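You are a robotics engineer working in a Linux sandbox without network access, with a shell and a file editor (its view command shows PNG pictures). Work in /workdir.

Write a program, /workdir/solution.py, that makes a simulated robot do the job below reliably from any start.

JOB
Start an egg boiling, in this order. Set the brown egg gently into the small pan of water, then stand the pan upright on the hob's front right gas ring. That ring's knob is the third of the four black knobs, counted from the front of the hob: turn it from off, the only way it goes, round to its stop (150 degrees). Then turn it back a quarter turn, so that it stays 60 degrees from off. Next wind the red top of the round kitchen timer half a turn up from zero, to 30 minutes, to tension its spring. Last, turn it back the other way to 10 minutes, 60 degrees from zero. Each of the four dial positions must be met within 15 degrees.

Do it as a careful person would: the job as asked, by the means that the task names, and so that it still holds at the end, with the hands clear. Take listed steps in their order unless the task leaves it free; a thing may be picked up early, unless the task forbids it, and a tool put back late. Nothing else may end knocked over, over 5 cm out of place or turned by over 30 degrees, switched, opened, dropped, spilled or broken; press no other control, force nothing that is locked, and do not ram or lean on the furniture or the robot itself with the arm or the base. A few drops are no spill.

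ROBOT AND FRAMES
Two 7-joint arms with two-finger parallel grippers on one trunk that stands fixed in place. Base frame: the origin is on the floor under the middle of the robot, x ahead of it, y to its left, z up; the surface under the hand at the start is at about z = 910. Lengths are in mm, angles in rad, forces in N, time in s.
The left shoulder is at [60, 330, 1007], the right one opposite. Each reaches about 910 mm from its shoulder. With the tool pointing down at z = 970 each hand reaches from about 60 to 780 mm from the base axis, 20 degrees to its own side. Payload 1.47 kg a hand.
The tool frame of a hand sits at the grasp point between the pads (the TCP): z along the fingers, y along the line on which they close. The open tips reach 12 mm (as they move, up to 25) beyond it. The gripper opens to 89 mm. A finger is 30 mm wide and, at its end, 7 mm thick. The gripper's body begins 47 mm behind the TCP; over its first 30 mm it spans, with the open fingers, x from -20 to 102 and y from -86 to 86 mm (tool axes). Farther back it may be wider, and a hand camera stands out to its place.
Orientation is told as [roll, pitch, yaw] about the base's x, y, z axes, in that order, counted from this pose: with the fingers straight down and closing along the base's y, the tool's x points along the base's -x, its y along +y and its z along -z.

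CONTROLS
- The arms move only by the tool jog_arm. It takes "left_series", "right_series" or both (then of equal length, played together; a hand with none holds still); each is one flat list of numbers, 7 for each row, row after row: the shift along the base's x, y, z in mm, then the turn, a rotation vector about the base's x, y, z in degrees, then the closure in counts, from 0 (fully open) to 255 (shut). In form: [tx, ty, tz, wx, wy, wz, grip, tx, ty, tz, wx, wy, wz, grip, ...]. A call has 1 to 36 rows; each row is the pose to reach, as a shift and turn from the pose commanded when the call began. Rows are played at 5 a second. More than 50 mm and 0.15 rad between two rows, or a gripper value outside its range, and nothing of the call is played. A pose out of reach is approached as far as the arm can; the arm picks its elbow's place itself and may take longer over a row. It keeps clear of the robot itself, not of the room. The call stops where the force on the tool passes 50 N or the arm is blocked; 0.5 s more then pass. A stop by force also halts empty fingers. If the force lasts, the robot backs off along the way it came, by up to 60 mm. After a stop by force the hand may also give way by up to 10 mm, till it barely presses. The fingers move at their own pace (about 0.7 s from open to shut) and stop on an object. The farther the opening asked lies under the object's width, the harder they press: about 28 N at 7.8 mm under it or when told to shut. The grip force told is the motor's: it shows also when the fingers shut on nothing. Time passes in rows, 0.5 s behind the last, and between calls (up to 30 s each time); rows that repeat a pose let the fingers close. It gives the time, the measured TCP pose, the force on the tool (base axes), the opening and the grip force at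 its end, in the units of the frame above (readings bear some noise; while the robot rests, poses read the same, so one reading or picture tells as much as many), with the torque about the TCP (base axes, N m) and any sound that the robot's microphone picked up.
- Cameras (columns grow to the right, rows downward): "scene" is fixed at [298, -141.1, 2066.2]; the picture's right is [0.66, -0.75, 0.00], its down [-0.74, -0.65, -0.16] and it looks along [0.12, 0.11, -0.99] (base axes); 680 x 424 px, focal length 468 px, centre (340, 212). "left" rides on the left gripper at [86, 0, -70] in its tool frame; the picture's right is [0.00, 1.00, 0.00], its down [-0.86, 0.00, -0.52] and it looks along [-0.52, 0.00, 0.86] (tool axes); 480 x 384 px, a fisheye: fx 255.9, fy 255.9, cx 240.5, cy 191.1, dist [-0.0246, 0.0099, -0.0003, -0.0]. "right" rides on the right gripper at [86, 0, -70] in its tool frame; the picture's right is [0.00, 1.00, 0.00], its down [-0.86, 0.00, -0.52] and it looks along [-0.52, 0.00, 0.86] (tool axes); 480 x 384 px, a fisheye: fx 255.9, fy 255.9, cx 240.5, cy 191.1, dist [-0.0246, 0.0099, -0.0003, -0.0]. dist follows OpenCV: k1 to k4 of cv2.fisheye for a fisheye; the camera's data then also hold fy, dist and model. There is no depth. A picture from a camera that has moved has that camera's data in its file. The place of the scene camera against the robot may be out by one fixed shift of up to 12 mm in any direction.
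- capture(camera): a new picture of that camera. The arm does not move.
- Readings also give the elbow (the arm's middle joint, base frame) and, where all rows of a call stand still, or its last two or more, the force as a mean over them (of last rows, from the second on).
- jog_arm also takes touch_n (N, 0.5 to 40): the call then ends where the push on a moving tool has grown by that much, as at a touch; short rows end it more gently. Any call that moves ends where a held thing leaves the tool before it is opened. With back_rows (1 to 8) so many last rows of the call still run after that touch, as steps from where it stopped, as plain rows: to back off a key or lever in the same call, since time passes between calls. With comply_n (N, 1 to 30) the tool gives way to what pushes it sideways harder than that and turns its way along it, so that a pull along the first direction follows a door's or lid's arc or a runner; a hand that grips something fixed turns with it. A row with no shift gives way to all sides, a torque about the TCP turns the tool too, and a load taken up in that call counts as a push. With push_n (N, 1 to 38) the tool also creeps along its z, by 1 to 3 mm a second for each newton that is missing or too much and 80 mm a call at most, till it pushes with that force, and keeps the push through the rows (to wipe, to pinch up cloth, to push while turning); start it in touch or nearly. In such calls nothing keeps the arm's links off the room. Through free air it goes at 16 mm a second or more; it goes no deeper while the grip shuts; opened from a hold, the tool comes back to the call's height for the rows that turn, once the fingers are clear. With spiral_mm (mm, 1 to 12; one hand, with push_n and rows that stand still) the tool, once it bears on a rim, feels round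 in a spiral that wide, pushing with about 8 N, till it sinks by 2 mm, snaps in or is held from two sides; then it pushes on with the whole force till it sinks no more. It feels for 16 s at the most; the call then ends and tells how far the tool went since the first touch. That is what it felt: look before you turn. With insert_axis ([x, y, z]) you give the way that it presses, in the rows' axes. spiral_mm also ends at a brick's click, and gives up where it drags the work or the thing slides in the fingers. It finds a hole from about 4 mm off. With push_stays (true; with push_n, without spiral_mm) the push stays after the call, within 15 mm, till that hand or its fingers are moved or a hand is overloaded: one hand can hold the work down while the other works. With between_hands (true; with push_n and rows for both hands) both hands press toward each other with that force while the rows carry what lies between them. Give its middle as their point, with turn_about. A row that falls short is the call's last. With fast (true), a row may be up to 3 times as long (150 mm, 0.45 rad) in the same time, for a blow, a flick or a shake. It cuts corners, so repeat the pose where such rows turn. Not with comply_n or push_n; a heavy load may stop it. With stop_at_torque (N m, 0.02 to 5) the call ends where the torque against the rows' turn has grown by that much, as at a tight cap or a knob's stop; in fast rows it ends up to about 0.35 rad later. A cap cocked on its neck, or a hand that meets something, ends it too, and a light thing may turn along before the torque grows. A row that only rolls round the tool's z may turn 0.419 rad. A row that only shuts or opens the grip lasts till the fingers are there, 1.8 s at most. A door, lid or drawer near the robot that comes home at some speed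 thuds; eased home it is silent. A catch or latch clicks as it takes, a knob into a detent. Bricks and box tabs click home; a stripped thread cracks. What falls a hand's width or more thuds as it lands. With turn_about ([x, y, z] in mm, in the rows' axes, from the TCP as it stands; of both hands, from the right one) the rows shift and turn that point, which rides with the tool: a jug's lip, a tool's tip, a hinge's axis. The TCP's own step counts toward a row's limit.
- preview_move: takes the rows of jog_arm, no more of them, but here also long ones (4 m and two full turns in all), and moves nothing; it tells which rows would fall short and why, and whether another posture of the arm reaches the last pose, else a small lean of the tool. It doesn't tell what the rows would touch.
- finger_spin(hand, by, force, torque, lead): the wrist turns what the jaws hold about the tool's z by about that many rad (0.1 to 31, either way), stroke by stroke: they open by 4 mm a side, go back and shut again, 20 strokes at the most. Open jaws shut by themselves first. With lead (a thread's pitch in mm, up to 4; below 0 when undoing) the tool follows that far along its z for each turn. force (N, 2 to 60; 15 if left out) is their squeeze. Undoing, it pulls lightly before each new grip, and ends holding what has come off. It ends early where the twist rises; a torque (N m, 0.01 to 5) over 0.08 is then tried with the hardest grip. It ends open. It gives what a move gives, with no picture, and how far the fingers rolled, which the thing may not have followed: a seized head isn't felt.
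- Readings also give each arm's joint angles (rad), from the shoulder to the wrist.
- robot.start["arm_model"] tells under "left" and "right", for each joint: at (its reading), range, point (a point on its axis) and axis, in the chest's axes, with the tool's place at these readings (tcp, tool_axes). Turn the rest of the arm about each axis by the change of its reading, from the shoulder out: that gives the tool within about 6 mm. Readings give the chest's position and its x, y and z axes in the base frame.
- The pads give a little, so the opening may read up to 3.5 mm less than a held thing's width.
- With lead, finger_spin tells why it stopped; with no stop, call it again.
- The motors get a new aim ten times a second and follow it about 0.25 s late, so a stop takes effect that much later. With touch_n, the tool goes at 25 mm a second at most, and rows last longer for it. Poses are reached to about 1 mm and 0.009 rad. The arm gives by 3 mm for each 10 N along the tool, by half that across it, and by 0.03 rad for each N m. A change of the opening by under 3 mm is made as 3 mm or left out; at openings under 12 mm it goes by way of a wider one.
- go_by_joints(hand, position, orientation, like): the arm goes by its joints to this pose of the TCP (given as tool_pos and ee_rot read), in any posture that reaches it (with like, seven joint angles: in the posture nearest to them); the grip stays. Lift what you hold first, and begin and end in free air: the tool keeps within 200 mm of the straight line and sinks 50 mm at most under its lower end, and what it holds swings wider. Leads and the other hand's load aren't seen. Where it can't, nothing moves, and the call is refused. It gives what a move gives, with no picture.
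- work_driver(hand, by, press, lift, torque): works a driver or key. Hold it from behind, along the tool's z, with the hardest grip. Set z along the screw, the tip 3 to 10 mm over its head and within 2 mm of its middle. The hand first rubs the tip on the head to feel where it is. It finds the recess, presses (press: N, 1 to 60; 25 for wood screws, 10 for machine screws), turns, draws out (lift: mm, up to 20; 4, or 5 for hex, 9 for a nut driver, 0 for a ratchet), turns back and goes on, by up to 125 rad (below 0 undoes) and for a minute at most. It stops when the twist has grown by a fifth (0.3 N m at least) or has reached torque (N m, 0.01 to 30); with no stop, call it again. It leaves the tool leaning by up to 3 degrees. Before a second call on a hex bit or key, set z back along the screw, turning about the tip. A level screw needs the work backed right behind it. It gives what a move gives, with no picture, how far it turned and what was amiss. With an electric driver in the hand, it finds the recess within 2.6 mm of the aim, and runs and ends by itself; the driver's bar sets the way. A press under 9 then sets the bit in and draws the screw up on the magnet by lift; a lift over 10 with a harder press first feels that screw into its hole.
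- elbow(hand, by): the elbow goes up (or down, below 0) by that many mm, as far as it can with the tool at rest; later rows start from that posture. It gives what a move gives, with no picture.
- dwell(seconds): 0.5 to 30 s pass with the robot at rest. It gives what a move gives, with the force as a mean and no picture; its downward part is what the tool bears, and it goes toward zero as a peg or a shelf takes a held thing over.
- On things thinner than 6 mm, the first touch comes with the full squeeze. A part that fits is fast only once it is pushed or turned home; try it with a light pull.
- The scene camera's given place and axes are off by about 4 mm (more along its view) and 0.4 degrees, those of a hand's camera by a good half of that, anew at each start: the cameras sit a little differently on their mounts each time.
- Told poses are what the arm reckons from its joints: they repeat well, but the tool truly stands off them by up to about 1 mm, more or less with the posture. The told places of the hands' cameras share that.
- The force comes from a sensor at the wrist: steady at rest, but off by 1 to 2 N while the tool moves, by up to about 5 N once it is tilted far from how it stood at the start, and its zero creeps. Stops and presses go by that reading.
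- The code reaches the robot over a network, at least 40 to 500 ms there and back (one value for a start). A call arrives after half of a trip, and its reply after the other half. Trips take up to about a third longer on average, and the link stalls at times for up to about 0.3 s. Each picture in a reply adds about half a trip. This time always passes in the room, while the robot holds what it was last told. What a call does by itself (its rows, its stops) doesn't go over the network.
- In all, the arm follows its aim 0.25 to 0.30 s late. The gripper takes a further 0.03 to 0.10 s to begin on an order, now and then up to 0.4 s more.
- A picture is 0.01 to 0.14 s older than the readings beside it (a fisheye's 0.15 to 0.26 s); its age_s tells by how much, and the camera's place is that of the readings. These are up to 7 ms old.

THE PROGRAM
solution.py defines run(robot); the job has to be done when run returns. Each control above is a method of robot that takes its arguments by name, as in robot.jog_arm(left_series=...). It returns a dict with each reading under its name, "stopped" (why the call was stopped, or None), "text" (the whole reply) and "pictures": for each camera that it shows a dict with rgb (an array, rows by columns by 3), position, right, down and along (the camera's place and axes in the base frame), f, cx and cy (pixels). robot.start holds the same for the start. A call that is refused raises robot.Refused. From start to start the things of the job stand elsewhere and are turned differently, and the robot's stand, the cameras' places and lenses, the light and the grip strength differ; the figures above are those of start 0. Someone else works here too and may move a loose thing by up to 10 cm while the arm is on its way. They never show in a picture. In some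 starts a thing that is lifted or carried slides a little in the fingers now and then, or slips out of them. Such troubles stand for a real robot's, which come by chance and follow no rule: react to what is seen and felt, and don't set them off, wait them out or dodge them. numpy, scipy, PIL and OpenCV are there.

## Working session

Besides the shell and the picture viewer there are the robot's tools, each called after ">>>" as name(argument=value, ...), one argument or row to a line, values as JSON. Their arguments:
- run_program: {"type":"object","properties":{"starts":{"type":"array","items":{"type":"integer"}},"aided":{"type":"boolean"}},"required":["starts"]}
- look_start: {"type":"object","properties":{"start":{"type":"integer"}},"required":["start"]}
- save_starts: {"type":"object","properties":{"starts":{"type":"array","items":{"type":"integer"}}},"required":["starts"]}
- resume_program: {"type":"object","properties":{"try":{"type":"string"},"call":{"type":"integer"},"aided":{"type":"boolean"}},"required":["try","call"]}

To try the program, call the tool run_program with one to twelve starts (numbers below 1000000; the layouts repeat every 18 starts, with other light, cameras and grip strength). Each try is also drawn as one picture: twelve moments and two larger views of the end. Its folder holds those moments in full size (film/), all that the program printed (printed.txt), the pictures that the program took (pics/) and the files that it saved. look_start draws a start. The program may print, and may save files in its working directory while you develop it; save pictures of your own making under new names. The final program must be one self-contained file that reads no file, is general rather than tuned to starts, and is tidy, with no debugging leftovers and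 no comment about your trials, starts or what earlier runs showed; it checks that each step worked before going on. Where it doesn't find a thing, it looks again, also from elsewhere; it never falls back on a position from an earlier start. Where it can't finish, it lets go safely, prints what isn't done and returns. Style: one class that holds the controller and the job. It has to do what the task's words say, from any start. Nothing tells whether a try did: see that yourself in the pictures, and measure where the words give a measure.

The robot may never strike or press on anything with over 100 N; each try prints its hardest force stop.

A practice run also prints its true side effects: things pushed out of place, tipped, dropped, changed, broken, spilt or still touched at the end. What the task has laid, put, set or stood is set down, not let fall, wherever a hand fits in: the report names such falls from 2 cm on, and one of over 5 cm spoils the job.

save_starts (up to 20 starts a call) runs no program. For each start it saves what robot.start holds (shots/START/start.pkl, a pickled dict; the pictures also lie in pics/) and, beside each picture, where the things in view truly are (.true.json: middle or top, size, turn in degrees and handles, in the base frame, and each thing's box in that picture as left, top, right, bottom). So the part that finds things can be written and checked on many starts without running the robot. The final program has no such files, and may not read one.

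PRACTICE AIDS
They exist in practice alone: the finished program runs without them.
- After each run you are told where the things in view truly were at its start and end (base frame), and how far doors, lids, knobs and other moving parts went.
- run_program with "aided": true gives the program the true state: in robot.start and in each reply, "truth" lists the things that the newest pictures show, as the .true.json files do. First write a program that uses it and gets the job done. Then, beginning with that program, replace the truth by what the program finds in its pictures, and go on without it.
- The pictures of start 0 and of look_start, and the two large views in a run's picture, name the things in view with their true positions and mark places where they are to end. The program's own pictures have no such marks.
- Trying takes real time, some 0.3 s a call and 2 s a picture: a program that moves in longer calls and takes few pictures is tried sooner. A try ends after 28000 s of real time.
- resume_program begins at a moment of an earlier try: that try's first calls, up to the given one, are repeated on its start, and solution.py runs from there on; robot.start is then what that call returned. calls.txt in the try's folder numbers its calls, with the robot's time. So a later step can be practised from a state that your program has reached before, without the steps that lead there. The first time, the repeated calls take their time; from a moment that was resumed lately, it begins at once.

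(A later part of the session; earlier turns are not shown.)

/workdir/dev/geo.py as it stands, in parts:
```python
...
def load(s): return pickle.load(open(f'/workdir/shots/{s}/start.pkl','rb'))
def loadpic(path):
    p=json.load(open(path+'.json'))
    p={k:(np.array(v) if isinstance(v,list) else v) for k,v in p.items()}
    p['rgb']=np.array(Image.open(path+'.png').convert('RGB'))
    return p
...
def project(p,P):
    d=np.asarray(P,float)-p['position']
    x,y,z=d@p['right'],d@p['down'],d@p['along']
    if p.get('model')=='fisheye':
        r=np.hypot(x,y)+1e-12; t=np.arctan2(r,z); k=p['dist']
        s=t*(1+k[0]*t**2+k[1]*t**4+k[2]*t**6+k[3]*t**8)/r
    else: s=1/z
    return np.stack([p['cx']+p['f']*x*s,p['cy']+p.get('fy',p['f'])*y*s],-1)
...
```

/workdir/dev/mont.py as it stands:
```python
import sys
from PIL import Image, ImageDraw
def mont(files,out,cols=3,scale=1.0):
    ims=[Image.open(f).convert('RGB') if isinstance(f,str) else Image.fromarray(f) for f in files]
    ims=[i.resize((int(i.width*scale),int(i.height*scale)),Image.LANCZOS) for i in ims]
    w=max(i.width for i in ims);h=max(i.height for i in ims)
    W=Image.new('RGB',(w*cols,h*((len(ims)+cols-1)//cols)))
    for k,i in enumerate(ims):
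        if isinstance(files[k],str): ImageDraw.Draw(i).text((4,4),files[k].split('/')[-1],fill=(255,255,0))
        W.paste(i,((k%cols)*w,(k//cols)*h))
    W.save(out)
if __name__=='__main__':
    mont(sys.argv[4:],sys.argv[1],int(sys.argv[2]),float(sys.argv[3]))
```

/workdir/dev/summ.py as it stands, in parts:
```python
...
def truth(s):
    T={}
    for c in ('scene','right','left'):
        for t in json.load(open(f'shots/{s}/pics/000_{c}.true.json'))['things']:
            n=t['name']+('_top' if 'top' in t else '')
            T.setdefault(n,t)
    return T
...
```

```bash
cd /workdir; python3 - <<'E'
import sys,glob; sys.path.insert(0,'dev')
from geo import *
from mont import mont
def unwrap(p,c):
    az=np.degrees(np.arctan2(*(p['position'][:2]-c)[::-1]))
    A,Z=np.meshgrid(np.radians(az+np.arange(-75,75,1/3)),np.arange(975,910,-0.4))
    P=np.stack([c[0]+31*np.cos(A),c[1]+31*np.sin(A),Z],-1); uv=project(p,P).astype(np.float32)
    im=cv2.remap(p['rgb'],uv[...,0],uv[...,1],cv2.INTER_CUBIC); im=(255*(im/255)**.7).astype(np.uint8)
    im[12::25,::6]=(0,255,255); im[::6,::45]=(0,255,255); print(round(az),p['position'])
    return im
f=sorted(glob.glob('runs/010_start8/pics/*_right.png'))
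out=[unwrap(loadpic(x[:-4]),np.array([433.,-60])) for x in f[1:13]]
out+=[unwrap(loadpic('runs/002_start0/pics/'+x),np.array([436.,51])) for x in ('024_right','027_right')]
mont(out,'dev/m.png',3)
E
```

```text
176 [ 346.3  -54.3 1120.4]
176 [ 347.   -53.5 1042. ]
146 [ 363.3  -12.8 1042.1]
115 [ 396.3   17.  1042. ]
86 [ 439.4   24.5 1042.5]
130 [ 376.9    5.8 1041.6]
146 [ 361.9  -11.7 1041.4]
146 [ 362.1  -11.8 1041.3]
115 [ 396.2   17.5 1040.8]
86 [ 439.    25.3 1041.2]
56 [ 481.2   10.7 1041.4]
100 [ 418.6   23.9 1041.1]
-179 [ 349.8   50.2 1092.4]
-180 [ 226.1   50.5 1039.1]
```

View /workdir/dev/m.png

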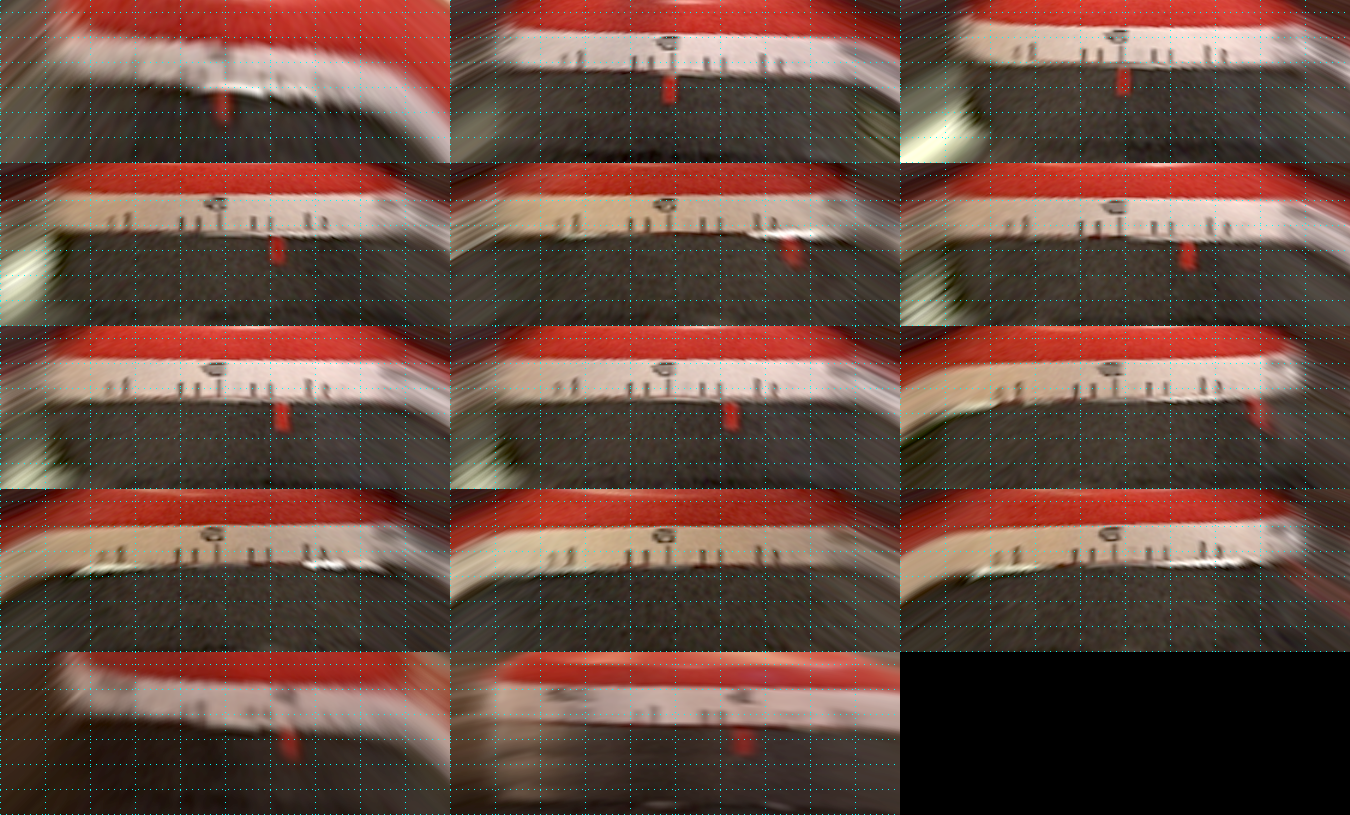

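```bash
cd /workdir; ls; ls dev runs shots; cat dev/base.py; cat dev/geo.py; cat dev/summ.py; cat dev/last.sh
```

```text
dev
pics
runs
shots
solution.py
start0
dev:
base.py
e1.py
e10.py
e2.py
e3.py
e4.py
e5.py
e6.py
e7.py
e8.py
e9.py
geo.py
last.sh
m.png
mont.py
r0.png
r1.png
sc0.png
sc1.png
sc2.png
summ.py

runs:
002_start0
003_start0
004_start0
005_start0
006_start0
007_start0
008_start8
009_start8
010_start8
011_start8

shots:
0
1
10
11
12
13
14
15
16
17
3
4
5
6
7
8
9
import numpy as np, cv2, time
np.set_printoptions(suppress=True,linewidth=200)
from scipy.spatial.transform import Rotation as Rot
R0=np.diag([-1.,1.,-1.])
def down(yaw=0.,pitch=0.,roll=0.):
    return Rot.from_euler('xyz',[roll,pitch,yaw],degrees=True).as_matrix()@R0
class B:
    def __init__(s,robot):
        s.r=robot; s.last=robot.start; s.grip={'left':0,'right':0}
        s.T={}; s.upd(robot.start)
        s.cmd={h:s.pose(h) for h in ('left','right')}
    def upd(s,r):
        if 'right_tool_pos' in r: s.last=r
        for t in r.get('truth',[]) or []:
            s.T[t['name']+('_top' if 'top' in t else '')]=t
        return r
    def pose(s,h):
        return np.array(s.last[h+'_tool_pos'],float), Rot.from_euler('xyz',s.last[h+'_ee_rot']).as_matrix()@R0
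    def rows(s,h,p,R,grip,step,turn,n=None,about=None):
        p0,Rc=s.cmd[h]
        d=np.array(p,float)-p0; w=Rot.from_matrix(R@Rc.T).as_rotvec()
        n=n or max(1,int(np.ceil(max(np.linalg.norm(d)/step,np.linalg.norm(w)/turn))))
        return [[*(d*k/n),*np.degrees(w*k/n),grip] for k in range(1,n+1)]
    def show(s,h,tag=''):
        r=s.last
        print(tag,h,'t',r['clock'],'pos',r[h+'_tool_pos'],'rot',np.round(np.degrees(r[h+'_ee_rot']),1),'F',r[h+'_wrist_force'],'M',r[h+'_torque'],'w',r[h+'_gripper_width'],'gf',r[h+'_gripper_force'],'q',np.round(r[h+'_joint angles'],2),'el',r[h+'_elbow'],'stop',r['stopped'])
    def move(s,h,p=None,R=None,grip=None,step=40,turn=0.13,hold=0,tag='',**kw):
        p=s.cmd[h][0] if p is None else np.array(p,float)
        R=s.cmd[h][1] if R is None else R
        if grip is not None: s.grip[h]=grip
        rows=s.rows(h,p,R,s.grip[h],step,turn)
        if len(rows)+hold>36:
            p0,Rc=s.cmd[h]; f=30/len(rows)
            r=s.move(h,p0+(p-p0)*f,Rot.from_rotvec(Rot.from_matrix(R@Rc.T).as_rotvec()*f).as_matrix()@Rc,None,step,turn,tag=tag,**kw)
            if r['stopped']: return r
            return s.move(h,p,R,None,step,turn,hold,tag,**kw)
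        rows+= [rows[-1]]*hold
        r=s.upd(s.r.jog_arm(**{h+'_series':[float(v) for row in rows for v in row]},**kw))
        off=np.linalg.norm(s.pose(h)[0]-p)>6 or np.linalg.norm(Rot.from_matrix(s.pose(h)[1]@R.T).as_rotvec())>0.06
        if off: print('   OFF')
        s.cmd[h]=s.pose(h) if (r['stopped'] or off or 'push_n' in kw or 'comply_n' in kw) else (p,R)
        s.show(h,tag)
        extra=[l for l in r['text'].split('\n') if not l.startswith(('left','right','clock','chest'))]
        if extra: print('   TEXT',[e[:400] for e in extra])
        return r
    def cap(s,c):
        r=s.upd(s.r.capture(camera=c)); return r['pictures'][c]
def counts(w): return float(np.clip(255*(1-w/88.9),0,255))
import pickle,json,numpy as np,cv2
from PIL import Image
def load(s): return pickle.load(open(f'/workdir/shots/{s}/start.pkl','rb'))
def loadpic(path):
    p=json.load(open(path+'.json'))
    p={k:(np.array(v) if isinstance(v,list) else v) for k,v in p.items()}
    p['rgb']=np.array(Image.open(path+'.png').convert('RGB'))
    return p
def rays(p,uv):
    uv=np.asarray(uv,float)
    x=(uv[...,0]-p['cx'])/p['f']; y=(uv[...,1]-p['cy'])/p.get('fy',p['f'])
    if p.get('model')=='fisheye':
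        td=np.hypot(x,y)+1e-12; t=td.copy(); k=p['dist']
        for _ in range(8):
            t=td/(1+k[0]*t**2+k[1]*t**4+k[2]*t**6+k[3]*t**8)
        s=np.sin(t)/td; x,y,z=x*s,y*s,np.cos(t)
    else: z=np.ones_like(x)
    d=x[...,None]*p['right']+y[...,None]*p['down']+z[...,None]*p['along']
    return d/np.linalg.norm(d,axis=-1,keepdims=True)
def project(p,P):
    d=np.asarray(P,float)-p['position']
    x,y,z=d@p['right'],d@p['down'],d@p['along']
    if p.get('model')=='fisheye':
        r=np.hypot(x,y)+1e-12; t=np.arctan2(r,z); k=p['dist']
        s=t*(1+k[0]*t**2+k[1]*t**4+k[2]*t**6+k[3]*t**8)/r
    else: s=1/z
    return np.stack([p['cx']+p['f']*x*s,p['cy']+p.get('fy',p['f'])*y*s],-1)
def onplane(p,uv,z):
    d=rays(p,uv); return p['position']+d*((z-p['position'][2])/d[...,2])[...,None]
def tri(lines):
    A=np.zeros((3,3));b=np.zeros(3)
    for o,d in lines:
        M=np.eye(3)-np.outer(d,d);A+=M;b+=M@o
    P=np.linalg.solve(A,b)
    return P,[round(float(np.linalg.norm(np.cross(P-o,d))),1) for o,d in lines]
def topview(p,z,x0,x1,y0,y1,res=1.0):
    # picture up = +x, left = +y
    X,Y=np.meshgrid(np.arange(x1,x0,-res),np.arange(y1,y0,-res),indexing='ij')
    uv=project(p,np.stack([X,Y,np.full_like(X,z)],-1)).astype(np.float32)
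    return cv2.remap(p['rgb'],uv[...,0],uv[...,1],cv2.INTER_CUBIC)
import json,glob,pickle,os,sys
import numpy as np
def truth(s):
    T={}
    for c in ('scene','right','left'):
        for t in json.load(open(f'shots/{s}/pics/000_{c}.true.json'))['things']:
            n=t['name']+('_top' if 'top' in t else '')
            T.setdefault(n,t)
    return T
if __name__=='__main__':
  for s in sorted(int(x) for x in os.listdir('shots')):
    if not os.path.exists(f'shots/{s}/start.pkl'): continue
    d=pickle.load(open(f'shots/{s}/start.pkl','rb'))
    T=truth(s)
    print('---',s,d['left_tool_pos'],d['right_tool_pos'],d['pictures']['scene']['position'],d['pictures']['scene']['f'],d['chest position'])
    for n,t in T.items():
        if 'knob' in n and 'front right' not in n: continue
        print('   ',n,t.get('centre',t.get('top')),t.get('size'),t.get('yaw'),t.get('tilt'),t.get('handles'),t.get('foot_top_z'),t.get('now'))
R=$(ls -d /workdir/runs/* | tail -1); echo $R; sed -e 's/ el \[[^]]*\]//' -e 's/ stop None//' $R/printed.txt | cut -c1-${1:-200}
```

```bash
cd /workdir; cat dev/e10.py; for i in 5 6 7 8 9; do echo "#### e$i"; cat dev/e$i.py; done
```

```text
def run(robot):
    b=B(robot); h='right'
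    prev=[0,0]
    def U(a): return np.array([np.cos(np.radians(a)),np.sin(np.radians(a)),0])
    def st(h,t=''):
        b.cap(h); d=b.T['dial']['now']; y=b.T['kitchen timer']['yaw']
        print('   ',t,'dial %+.1f base %+.0f'%(d-prev[0],(y-prev[1]+180)%360-180),b.T['kitchen timer']['centre'],b.T['kitchen timer']['tilt'],b.last[h+'_tool_pos'],b.last[h+'_wrist_force'],b.last[h+'_torque'],b.last[h+'_gripper_width']); prev[:]=d,y
    def sp(): b.cap(h); print('    PAN',b.T['milk pan']['tilt'],b.T['milk pan_top']['top'],b.T['milk pan']['yaw'],b.last[h+'_tool_pos'],b.last[h+'_wrist_force'],b.last[h+'_torque'])
    pan=np.array(b.T['milk pan_top']['top']); hy=b.T['milk pan']['yaw']
    c=pan+U(hy)*103
    b.move(h,[c[0],c[1],1040],down(hy,30),grip=counts(50),tag='x'); sp()
    b.move(h,[c[0],c[1],975],step=20,tag='x')
    b.move(h,[c[0],c[1],955],step=3,touch_n=2.5,tag='x'); sp()
    z0=b.cmd[h][0][2]
    b.move(h,grip=255,hold=3,tag='x'); sp()
    b.move(h,[c[0],c[1],z0+15],step=3,hold=3,tag='x'); sp()
    b.move(h,[c[0],c[1],z0+80],step=10,hold=3,tag='x'); sp()
    b.r.dwell(seconds=15); sp()
    b.move(h,[c[0],c[1],z0+2],step=5,hold=3,tag='x'); sp()
    b.move(h,grip=counts(50),hold=2,tag='x')
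    b.move(h,[c[0],c[1],1060],tag='x'); sp()
    g=counts(34)
    def turn(a,rate,push):
        n=min(36,int(np.ceil(abs(np.radians(a))/rate)))
        rows=[v for k in range(1,n+1) for v in (0,0,0,0,0,a*k/n,g)]
        r=b.upd(robot.jog_arm(right_series=rows,push_n=push)); st(h,'push %d rate %.2f turn %d %s'%(push,rate,a,r['stopped']))
    tm=np.array(b.T['dial']['centre'],float)*[1,1,0]
    b.move(h,tm+[0,0,1050],down(-5),grip=g,tag='x'); st(h)
    b.move(h,tm+[0,0,985],down(-5),step=5,touch_n=3,tag='x'); st(h,'touch')
    for push in (15,22,30):
        b.upd(robot.jog_arm(right_series=[0,0,0,0,0,0,g]*5,push_n=push)); st(h,'set')
        turn(-30,0.015,push); turn(-60,0.1,push); turn(-60,0.3,push); turn(90,0.1,push)
    b.upd(robot.jog_arm(right_series=[0,0,20,0,0,0,g]*3)); st(h,'open')
#### e5
def run(robot):
    b=B(robot); h='right'
    def st(): b.cap('scene'); b.cap(h); print('    PAN',b.T['milk pan']['tilt'],b.T['milk pan_top']['top'],b.T['milk pan']['yaw'],'egg',b.T['egg']['centre'])
    pan=np.array([527,-193,915.]); hy=-58
    def U(a): return np.array([np.cos(np.radians(a)),np.sin(np.radians(a)),0])
    c=pan+U(hy)*105
    R=down(hy,30)
    b.move(h,[c[0],c[1],1040],R,grip=counts(50)); st()
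    b.move(h,[c[0],c[1],965],step=20,touch_n=3); st()
    z0=b.cmd[h][0][2]
    b.move(h,grip=255,hold=3); st()
    for z in (10,20,30,45):
        b.move(h,[c[0],c[1],z0+z],step=3,hold=3); st()
    b.r.dwell(seconds=10); st()
    b.move(h,[c[0]-100,c[1],z0+60],step=20,hold=3); st()
    b.move(h,[c[0],c[1],z0+45],step=20,hold=3); st()
    b.move(h,[c[0],c[1],z0+2],step=3,hold=3); st()
    b.move(h,grip=counts(50),hold=2)
    b.move(h,[c[0],c[1],1040]); st()
#### e6
def run(robot):
    b=B(robot); h='right'
    def st(h): b.cap('scene'); b.cap(h); print('    knob',b.T['front right hob knob']['now'],'dial',b.T['dial']['now'],b.T['kitchen timer']['yaw'],b.T['kitchen timer']['centre'])
    pan=np.array([527,-193,915.]); hy=-58
    def U(a): return np.array([np.cos(np.radians(a)),np.sin(np.radians(a)),0])
    c=pan+U(hy)*105
    for th,w in ((30,32),(30,50),(38,32),(38,50)):
        b.move(h,[c[0],c[1],1000 if w!=32 or th!=30 else 1040],down(hy,th),grip=counts(w))
        b.move(h,[c[0],c[1],945],step=4,touch_n=2.5,tag='TOUCH')
        b.move(h,[c[0],c[1],1000])
    b.move(h,[c[0],c[1],1060])
    tm=np.array([436,51,0.]); kn=np.array([550,162,0.])
    b.move(h,tm+[0,0,1050],down(-20),grip=0); st(h)
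    b.move(h,tm+[0,0,968],step=20,touch_n=5)
    b.move(h,grip=counts(54),hold=3); st(h)
    for y in (-30,-50,-80,-140,-200):
        b.move(h,R=down(y),turn=0.1,hold=3); st(h)
    for y in (-190,-170,-140,-80):
        b.move(h,R=down(y),turn=0.1,hold=3); st(h)
    b.move(h,grip=0,hold=2); st(h)
    b.move(h,tm+[0,0,1050]); st(h)
    b.move(h,[350,-250,1100],down(-45))
    h='left'
    b.move(h,[400,200,1150],down(85),grip=counts(50))
    b.move(h,kn+[0,0,1030],down(170)); st(h)
    b.move(h,kn+[0,0,945],step=20,touch_n=5)
    b.move(h,grip=counts(24),hold=3); st(h)
    for y in (160,140,110,60,30):
        b.move(h,R=down(y),turn=0.1,hold=3); st(h)
    b.move(h,R=down(5),turn=0.03,stop_at_torque=0.15); st(h)
    for y in (30,60,110):
        b.move(h,R=down(y),turn=0.1,hold=3); st(h)
    b.move(h,grip=counts(50),hold=2)
    b.move(h,kn+[0,0,1030]); st(h)
#### e7
def fold(a,lo): return (a-lo)%180+lo
def run(robot):
    b=B(robot); h='right'
    def st(h): b.cap(h); print('    dial',b.T['dial']['now'],b.T['kitchen timer']['yaw'],b.T['kitchen timer']['centre'])
    egg=np.array(b.T['egg']['centre'],float)
    y=fold(b.T['egg']['yaw']+90,-170)
    for w in (42,40,38,35,20):
        b.move(h,[egg[0],egg[1],1020],down(y),grip=counts(60),tag='x')
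        b.move(h,[egg[0],egg[1],941],step=20,tag='x')
        b.move(h,grip=counts(w),hold=2,tag='W%d'%w)
        b.move(h,grip=counts(60),hold=2,tag='x'); b.cap(h); print(b.T['egg']['centre'])
    b.move(h,[egg[0],egg[1],1050],tag='x')
    tm=np.array(b.T['dial']['centre'],float)*[1,1,0]
    b.move(h,tm+[0,0,1050],down(-5),grip=counts(78)); st(h)
    b.move(h,tm+[0,0,968],step=20,touch_n=5)
    b.move(h,grip=counts(54),hold=3); st(h)
    b.move(h,hold=3,push_n=10); st(h)
    b.move(h,R=down(-95),turn=0.1,push_n=10); st(h)
    b.move(h,hold=3); st(h)
    b.move(h,grip=counts(78),hold=2); st(h)
    b.move(h,tm+[0,0,968],down(-5),turn=0.14); st(h)
    b.move(h,grip=counts(54),hold=3); st(h)
    b.move(h,tm+[0,0,964],step=1,hold=3); st(h)
    b.move(h,R=down(-95),turn=0.1,hold=2); st(h)
    b.r.dwell(seconds=10); st(h)
    b.move(h,R=down(-5),turn=0.1,hold=2); st(h)
    b.move(h,grip=counts(78),hold=2); st(h)
    b.move(h,tm+[0,0,1050]); st(h)
    b.r.dwell(seconds=30); st(h)
    print(robot.preview_move(right_series=[100,0,0,0,0,0,0, 400,0,0,0,0,30,0]))
    print(robot.preview_move(right_series=[10,0,0,0,0,0,0]))
#### e8
def run(robot):
    b=B(robot); h='right'
    def st(h,t=''): b.cap(h); print('   ',t,'dial',b.T['dial']['now'],b.T['kitchen timer']['yaw'],b.T['kitchen timer']['centre'],b.last[h+'_tool_pos'],b.last[h+'_wrist_force'],b.last[h+'_torque'],b.last[h+'_gripper_width'])
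    tm=np.array(b.T['dial']['centre'],float)*[1,1,0]
    b.move(h,tm+[0,0,1050],down(-5),grip=counts(78),tag='x'); st(h)
    for z,dz in ((976,0),(976,3),(976,6),(982,4),(971,6)):
        tm=np.array(b.T['dial']['centre'],float)*[1,1,0]
        b.move(h,tm+[0,0,z],down(-5),step=20,tag='x')
        b.move(h,grip=255,hold=3,tag='x')
        b.move(h,tm+[0,0,z-dz],step=1,hold=3,tag='x'); st(h,'z %d dz %d'%(z,dz))
        b.move(h,R=down(-35),turn=0.1,hold=2,tag='x'); st(h)
        b.move(h,R=down(-65),turn=0.1,hold=2,tag='x'); st(h)
        b.move(h,R=down(-35),turn=0.1,hold=2,tag='x'); st(h)
        b.move(h,tm+[0,0,z],step=1,tag='x')
        b.move(h,grip=counts(78),hold=2,tag='x')
    b.move(h,tm+[0,0,1050],tag='x'); st(h)
    print(robot.preview_move(right_series=[100,0,0,0,0,0,0, 500,0,0,0,0,30,0])['text'])
    print(robot.preview_move(right_series=[0,0,0,0,0,90,0])['text'])
#### e9
def run(robot):
    b=B(robot); h='right'
    prev=[0,0]
    def st(h,t=''):
        b.cap(h); d=b.T['dial']['now']; y=b.T['kitchen timer']['yaw']
        print('   ',t,'dial %+.1f base %+.0f'%(d-prev[0],(y-prev[1]+180)%360-180),b.T['kitchen timer']['centre'],b.T['kitchen timer']['tilt'],b.last[h+'_tool_pos'],b.last[h+'_wrist_force'],b.last[h+'_torque'],b.last[h+'_gripper_width']); prev[:]=d,y
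    def turn(a,rate,push):
        n=min(36,int(np.ceil(abs(np.radians(a))/rate)))
        rows=[v for k in range(1,n+1) for v in (0,0,0,0,0,a*k/n,255)]
        r=b.upd(robot.jog_arm(right_series=rows,push_n=push)); st(h,'push %d rate %.2f turn %d %s'%(push,rate,a,r['stopped']))
    tm=np.array(b.T['dial']['centre'],float)*[1,1,0]
    b.move(h,tm+[0,0,1050],down(-5),grip=counts(78),tag='x'); st(h)
    b.move(h,tm+[0,0,972],down(-5),step=20,tag='x')
    b.move(h,grip=255,hold=3,tag='x')
    for push in (10,18,25,32):
        b.upd(robot.jog_arm(right_series=[0,0,0,0,0,0,255]*5,push_n=push)); st(h,'set')
        turn(-30,0.015,push); turn(-30,0.1,push); turn(-30,0.3,push); turn(45,0.05,push); turn(15,0.015,push)
    b.upd(robot.jog_arm(right_series=[0,0,0,0,0,0,255]*5,push_n=2)); st(h,'set')
    b.upd(robot.jog_arm(right_series=[0,0,0,0,0,0,0]*3)); st(h,'open')
```

```bash
cd /workdir; python3 - <<'E'
import sys; sys.path.insert(0,'dev')
from summ import *
for s in [0,1]+list(range(3,18)):
    d=pickle.load(open(f'shots/{s}/start.pkl','rb')); T=truth(s)
    g=lambda n,k: T[n].get(k) if n in T else None
    print(s,'L',np.round(d['left_tool_pos']).astype(int),'R',np.round(d['right_tool_pos']).astype(int),'egg',g('egg','centre'),g('egg','yaw'),'pan',g('milk pan_top','top'),g('milk pan','yaw'),'tim',g('dial','centre'),g('kitchen timer','yaw'),'ring',g('front right gas ring_top','top'))
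print(json.dumps(json.load(open('shots/0/pics/000_scene.true.json'))['things'])[:3000])
E
```

```text
0 L [ 335  204 1270] R [ 358 -158 1194] egg [301.0, -77.0, 929.0] -93.0 pan [527.0, -193.0, 915.0] -58.0 tim [436.0, 51.0, 958.0] -70.0 ring [480.0, 330.0, 953.0]
1 L [ 356  164 1211] R [ 351 -173 1267] egg [375.0, -216.0, 929.0] 3.0 pan [548.0, -279.0, 915.0] 6.0 tim [603.0, -104.0, 958.0] -51.0 ring [530.0, 280.0, 953.0]
3 L [ 378  103 1213] R [ 349 -177 1187] egg [399.0, -125.0, 930.0] -30.0 pan [563.0, -244.0, 915.0] -83.0 tim [366.0, -75.0, 958.0] 79.0 ring [480.0, 280.0, 953.0]
4 L [ 372  124 1217] R [ 350 -176 1257] egg [408.0, -216.0, 929.0] 47.0 pan [543.0, -237.0, 915.0] -7.0 tim [550.0, -30.0, 958.0] 125.0 ring [530.0, 280.0, 953.0]
5 L [ 306   94 1256] R [ 353 -171 1248] egg [448.0, -194.0, 929.0] -111.0 pan [540.0, -280.0, 915.0] -90.0 tim [610.0, -148.0, 958.0] -167.0 ring [480.0, 230.0, 953.0]
6 L [ 312   73 1272] R [ 324 -218 1272] egg [423.0, -278.0, 929.0] 53.0 pan [676.0, -263.0, 915.0] -176.0 tim [367.0, -96.0, 958.0] -90.0 ring [530.0, 230.0, 953.0]
7 L [ 302  109 1272] R [ 365 -142 1195] egg [477.0, -138.0, 930.0] 158.0 pan [590.0, -230.0, 915.0] -90.0 tim [590.0, -98.0, 958.0] -23.0 ring [530.0, 280.0, 953.0]
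8 L [ 357  162 1205] R [ 361 -152 1216] egg [352.0, -192.0, 930.0] 149.0 pan [540.0, -180.0, 915.0] -90.0 tim [432.0, -61.0, 958.0] -97.0 ring [480.0, 330.0, 953.0]
9 L [ 378  102 1188] R [ 298 -117 1276] egg [357.0, -239.0, 929.0] -1.0 pan [643.0, -250.0, 915.0] -116.0 tim [411.0, -67.0, 958.0] 61.0 ring [530.0, 280.0, 953.0]
10 L [ 373  120 1232] R [ 298 -117 1270] egg [496.0, -178.0, 929.0] 114.0 pan [592.0, -258.0, 915.0] -23.0 tim [608.0, -107.0, 958.0] 156.0 ring [530.0, 280.0, 953.0]
11 L [ 305   97 1264] R [ 290 -137 1293] egg [306.0, -225.0, 929.0] -11.0 pan [540.0, -230.0, 915.0] -90.0 tim [510.0, -32.0, 958.0] -78.0 ring [480.0, 280.0, 953.0]
12 L [ 356  165 1209] R [ 290 -138 1284] egg [406.0, -225.0, 929.0] 90.0 pan [566.0, -216.0, 915.0] -80.0 tim [394.0, -31.0, 958.0] 78.0 ring [530.0, 280.0, 953.0]
13 L [ 365  140 1235] R [ 320 -224 1188] egg [334.0, -269.0, 929.0] 22.0 pan [549.0, -303.0, 915.0] -10.0 tim [462.0, -150.0, 958.0] -62.0 ring [530.0, 230.0, 953.0]
14 L [ 355  166 1192] R [ 355 -164 1188] egg [421.0, -131.0, 929.0] 173.0 pan [581.0, -253.0, 915.0] 7.0 tim [649.0, -82.0, 958.0] -109.0 ring [530.0, 280.0, 953.0]
15 L [ 350  176 1213] R [ 362 -151 1217] egg [356.0, -119.0, 929.0] -139.0 pan [624.0, -252.0, 915.0] -178.0 tim [432.0, -31.0, 958.0] 86.0 ring [480.0, 280.0, 953.0]
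16 L [ 301  110 1261] R [ 357 -161 1186] egg [442.0, -167.0, 931.0] -105.0 pan [590.0, -280.0, 915.0] -90.0 tim [406.0, -124.0, 958.0] -60.0 ring [530.0, 230.0, 953.0]
17 L [ 304  102 1264] R [ 356 -164 1249] egg [397.0, -139.0, 930.0] 160.0 pan [564.0, -196.0, 915.0] -89.0 tim [430.0, -237.0, 958.0] 177.0 ring [530.0, 280.0, 953.0]
[{"name": "egg", "centre": [301.0, -77.0, 929.0], "size": [43.0, 43.0, 57.0], "yaw": -93.0, "tilt": 98, "foot_top_z": [898.0, 961.0], "box": [309, 254, 329, 275]}, {"name": "milk pan", "top": [527.0, -193.0, 915.0], "size": [93.0, 93.0], "yaw": -58.0}, {"name": "milk pan", "centre": [564.0, -258.0, 959.0], "size": [288.0, 145.0, 98.0], "yaw": -58.0, "tilt": 0, "foot_top_z": [910.0, 1008.0], "handles": [[613.0, -328.0, 986.0]], "box": [388, 195, 515, 256]}, {"name": "front right gas ring", "top": [480.0, 330.0, 953.0], "size": [200.0, 200.0], "yaw": -90.0}, {"name": "front right hob knob", "centre": [550.0, 162.0, 929.0], "handles": [[550.0, 162.0, 934.0]], "moves": "turns", "axis": [0.0, 0.0, -1.0], "pivot": [550.0, 162.0, 917.0], "now": 0.0, "shut_open": [0.0, 150.0], "box": [307, 122, 321, 137]}, {"name": "dial", "centre": [436.0, 51.0, 958.0], "moves": "turns", "axis": [0.0, 0.0, -1.0], "pivot": [436.0, 51.0, 949.0], "now": 0.0, "shut_open": [0.0, 355.0], "box": [303, 175, 329, 201]}, {"name": "cork", "centre": [370.0, -270.0, 928.0], "size": [22.0, 22.0, 36.0], "yaw": -90.0, "tilt": 0, "foot_top_z": [910.0, 946.0]}, {"name": "kitchen timer", "centre": [436.0, 51.0, 927.0], "size": [62.0, 62.0, 34.0], "yaw": -70.0, "tilt": 0, "foot_top_z": [910.0, 944.0], "box": [305, 191, 329, 203]}, {"name": "front left hob knob", "centre": [410.0, 162.0, 929.0], "handles": [[410.0, 162.0, 934.0]], "moves": "turns", "axis": [0.0, 0.0, -1.0], "pivot": [410.0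, 162.0, 917.0], "now": 0.0, "shut_open": [0.0, 150.0], "box": [270, 162, 284, 177]}, {"name": "back left hob knob", "centre": [480.0, 162.0, 929.0], "handles": [[480.0, 162.0, 934.0]], "moves": "turns", "axis": [0.0, 0.0, -1.0], "pivot": [480.0, 162.0, 917.0], "now": 0.0, "shut_open": [0.0, 150.0], "box": [289, 142, 303, 157]}, {"name": "right pan support", "centre": [600.0, 330.0, 935.0], "size": [234.0, 472.0, 36.0], "yaw": -90.0, "tilt": 0, "foot_top_z": [917.0, 953.0], "box": [207, 0, 354, 164]}, {"name": "back right hob knob", "centre": [620.0, 162.0, 929.0], "handles": [[620.0, 162.0, 934.0]], "moves": "turns", "axis": [0.0, 0.0, -1.0], "pivot": [620.0, 162.0, 917.0], "now": 0.0, "shut_open": [0.0, 150.0], "box": [325, 102, 339, 117]}]
```

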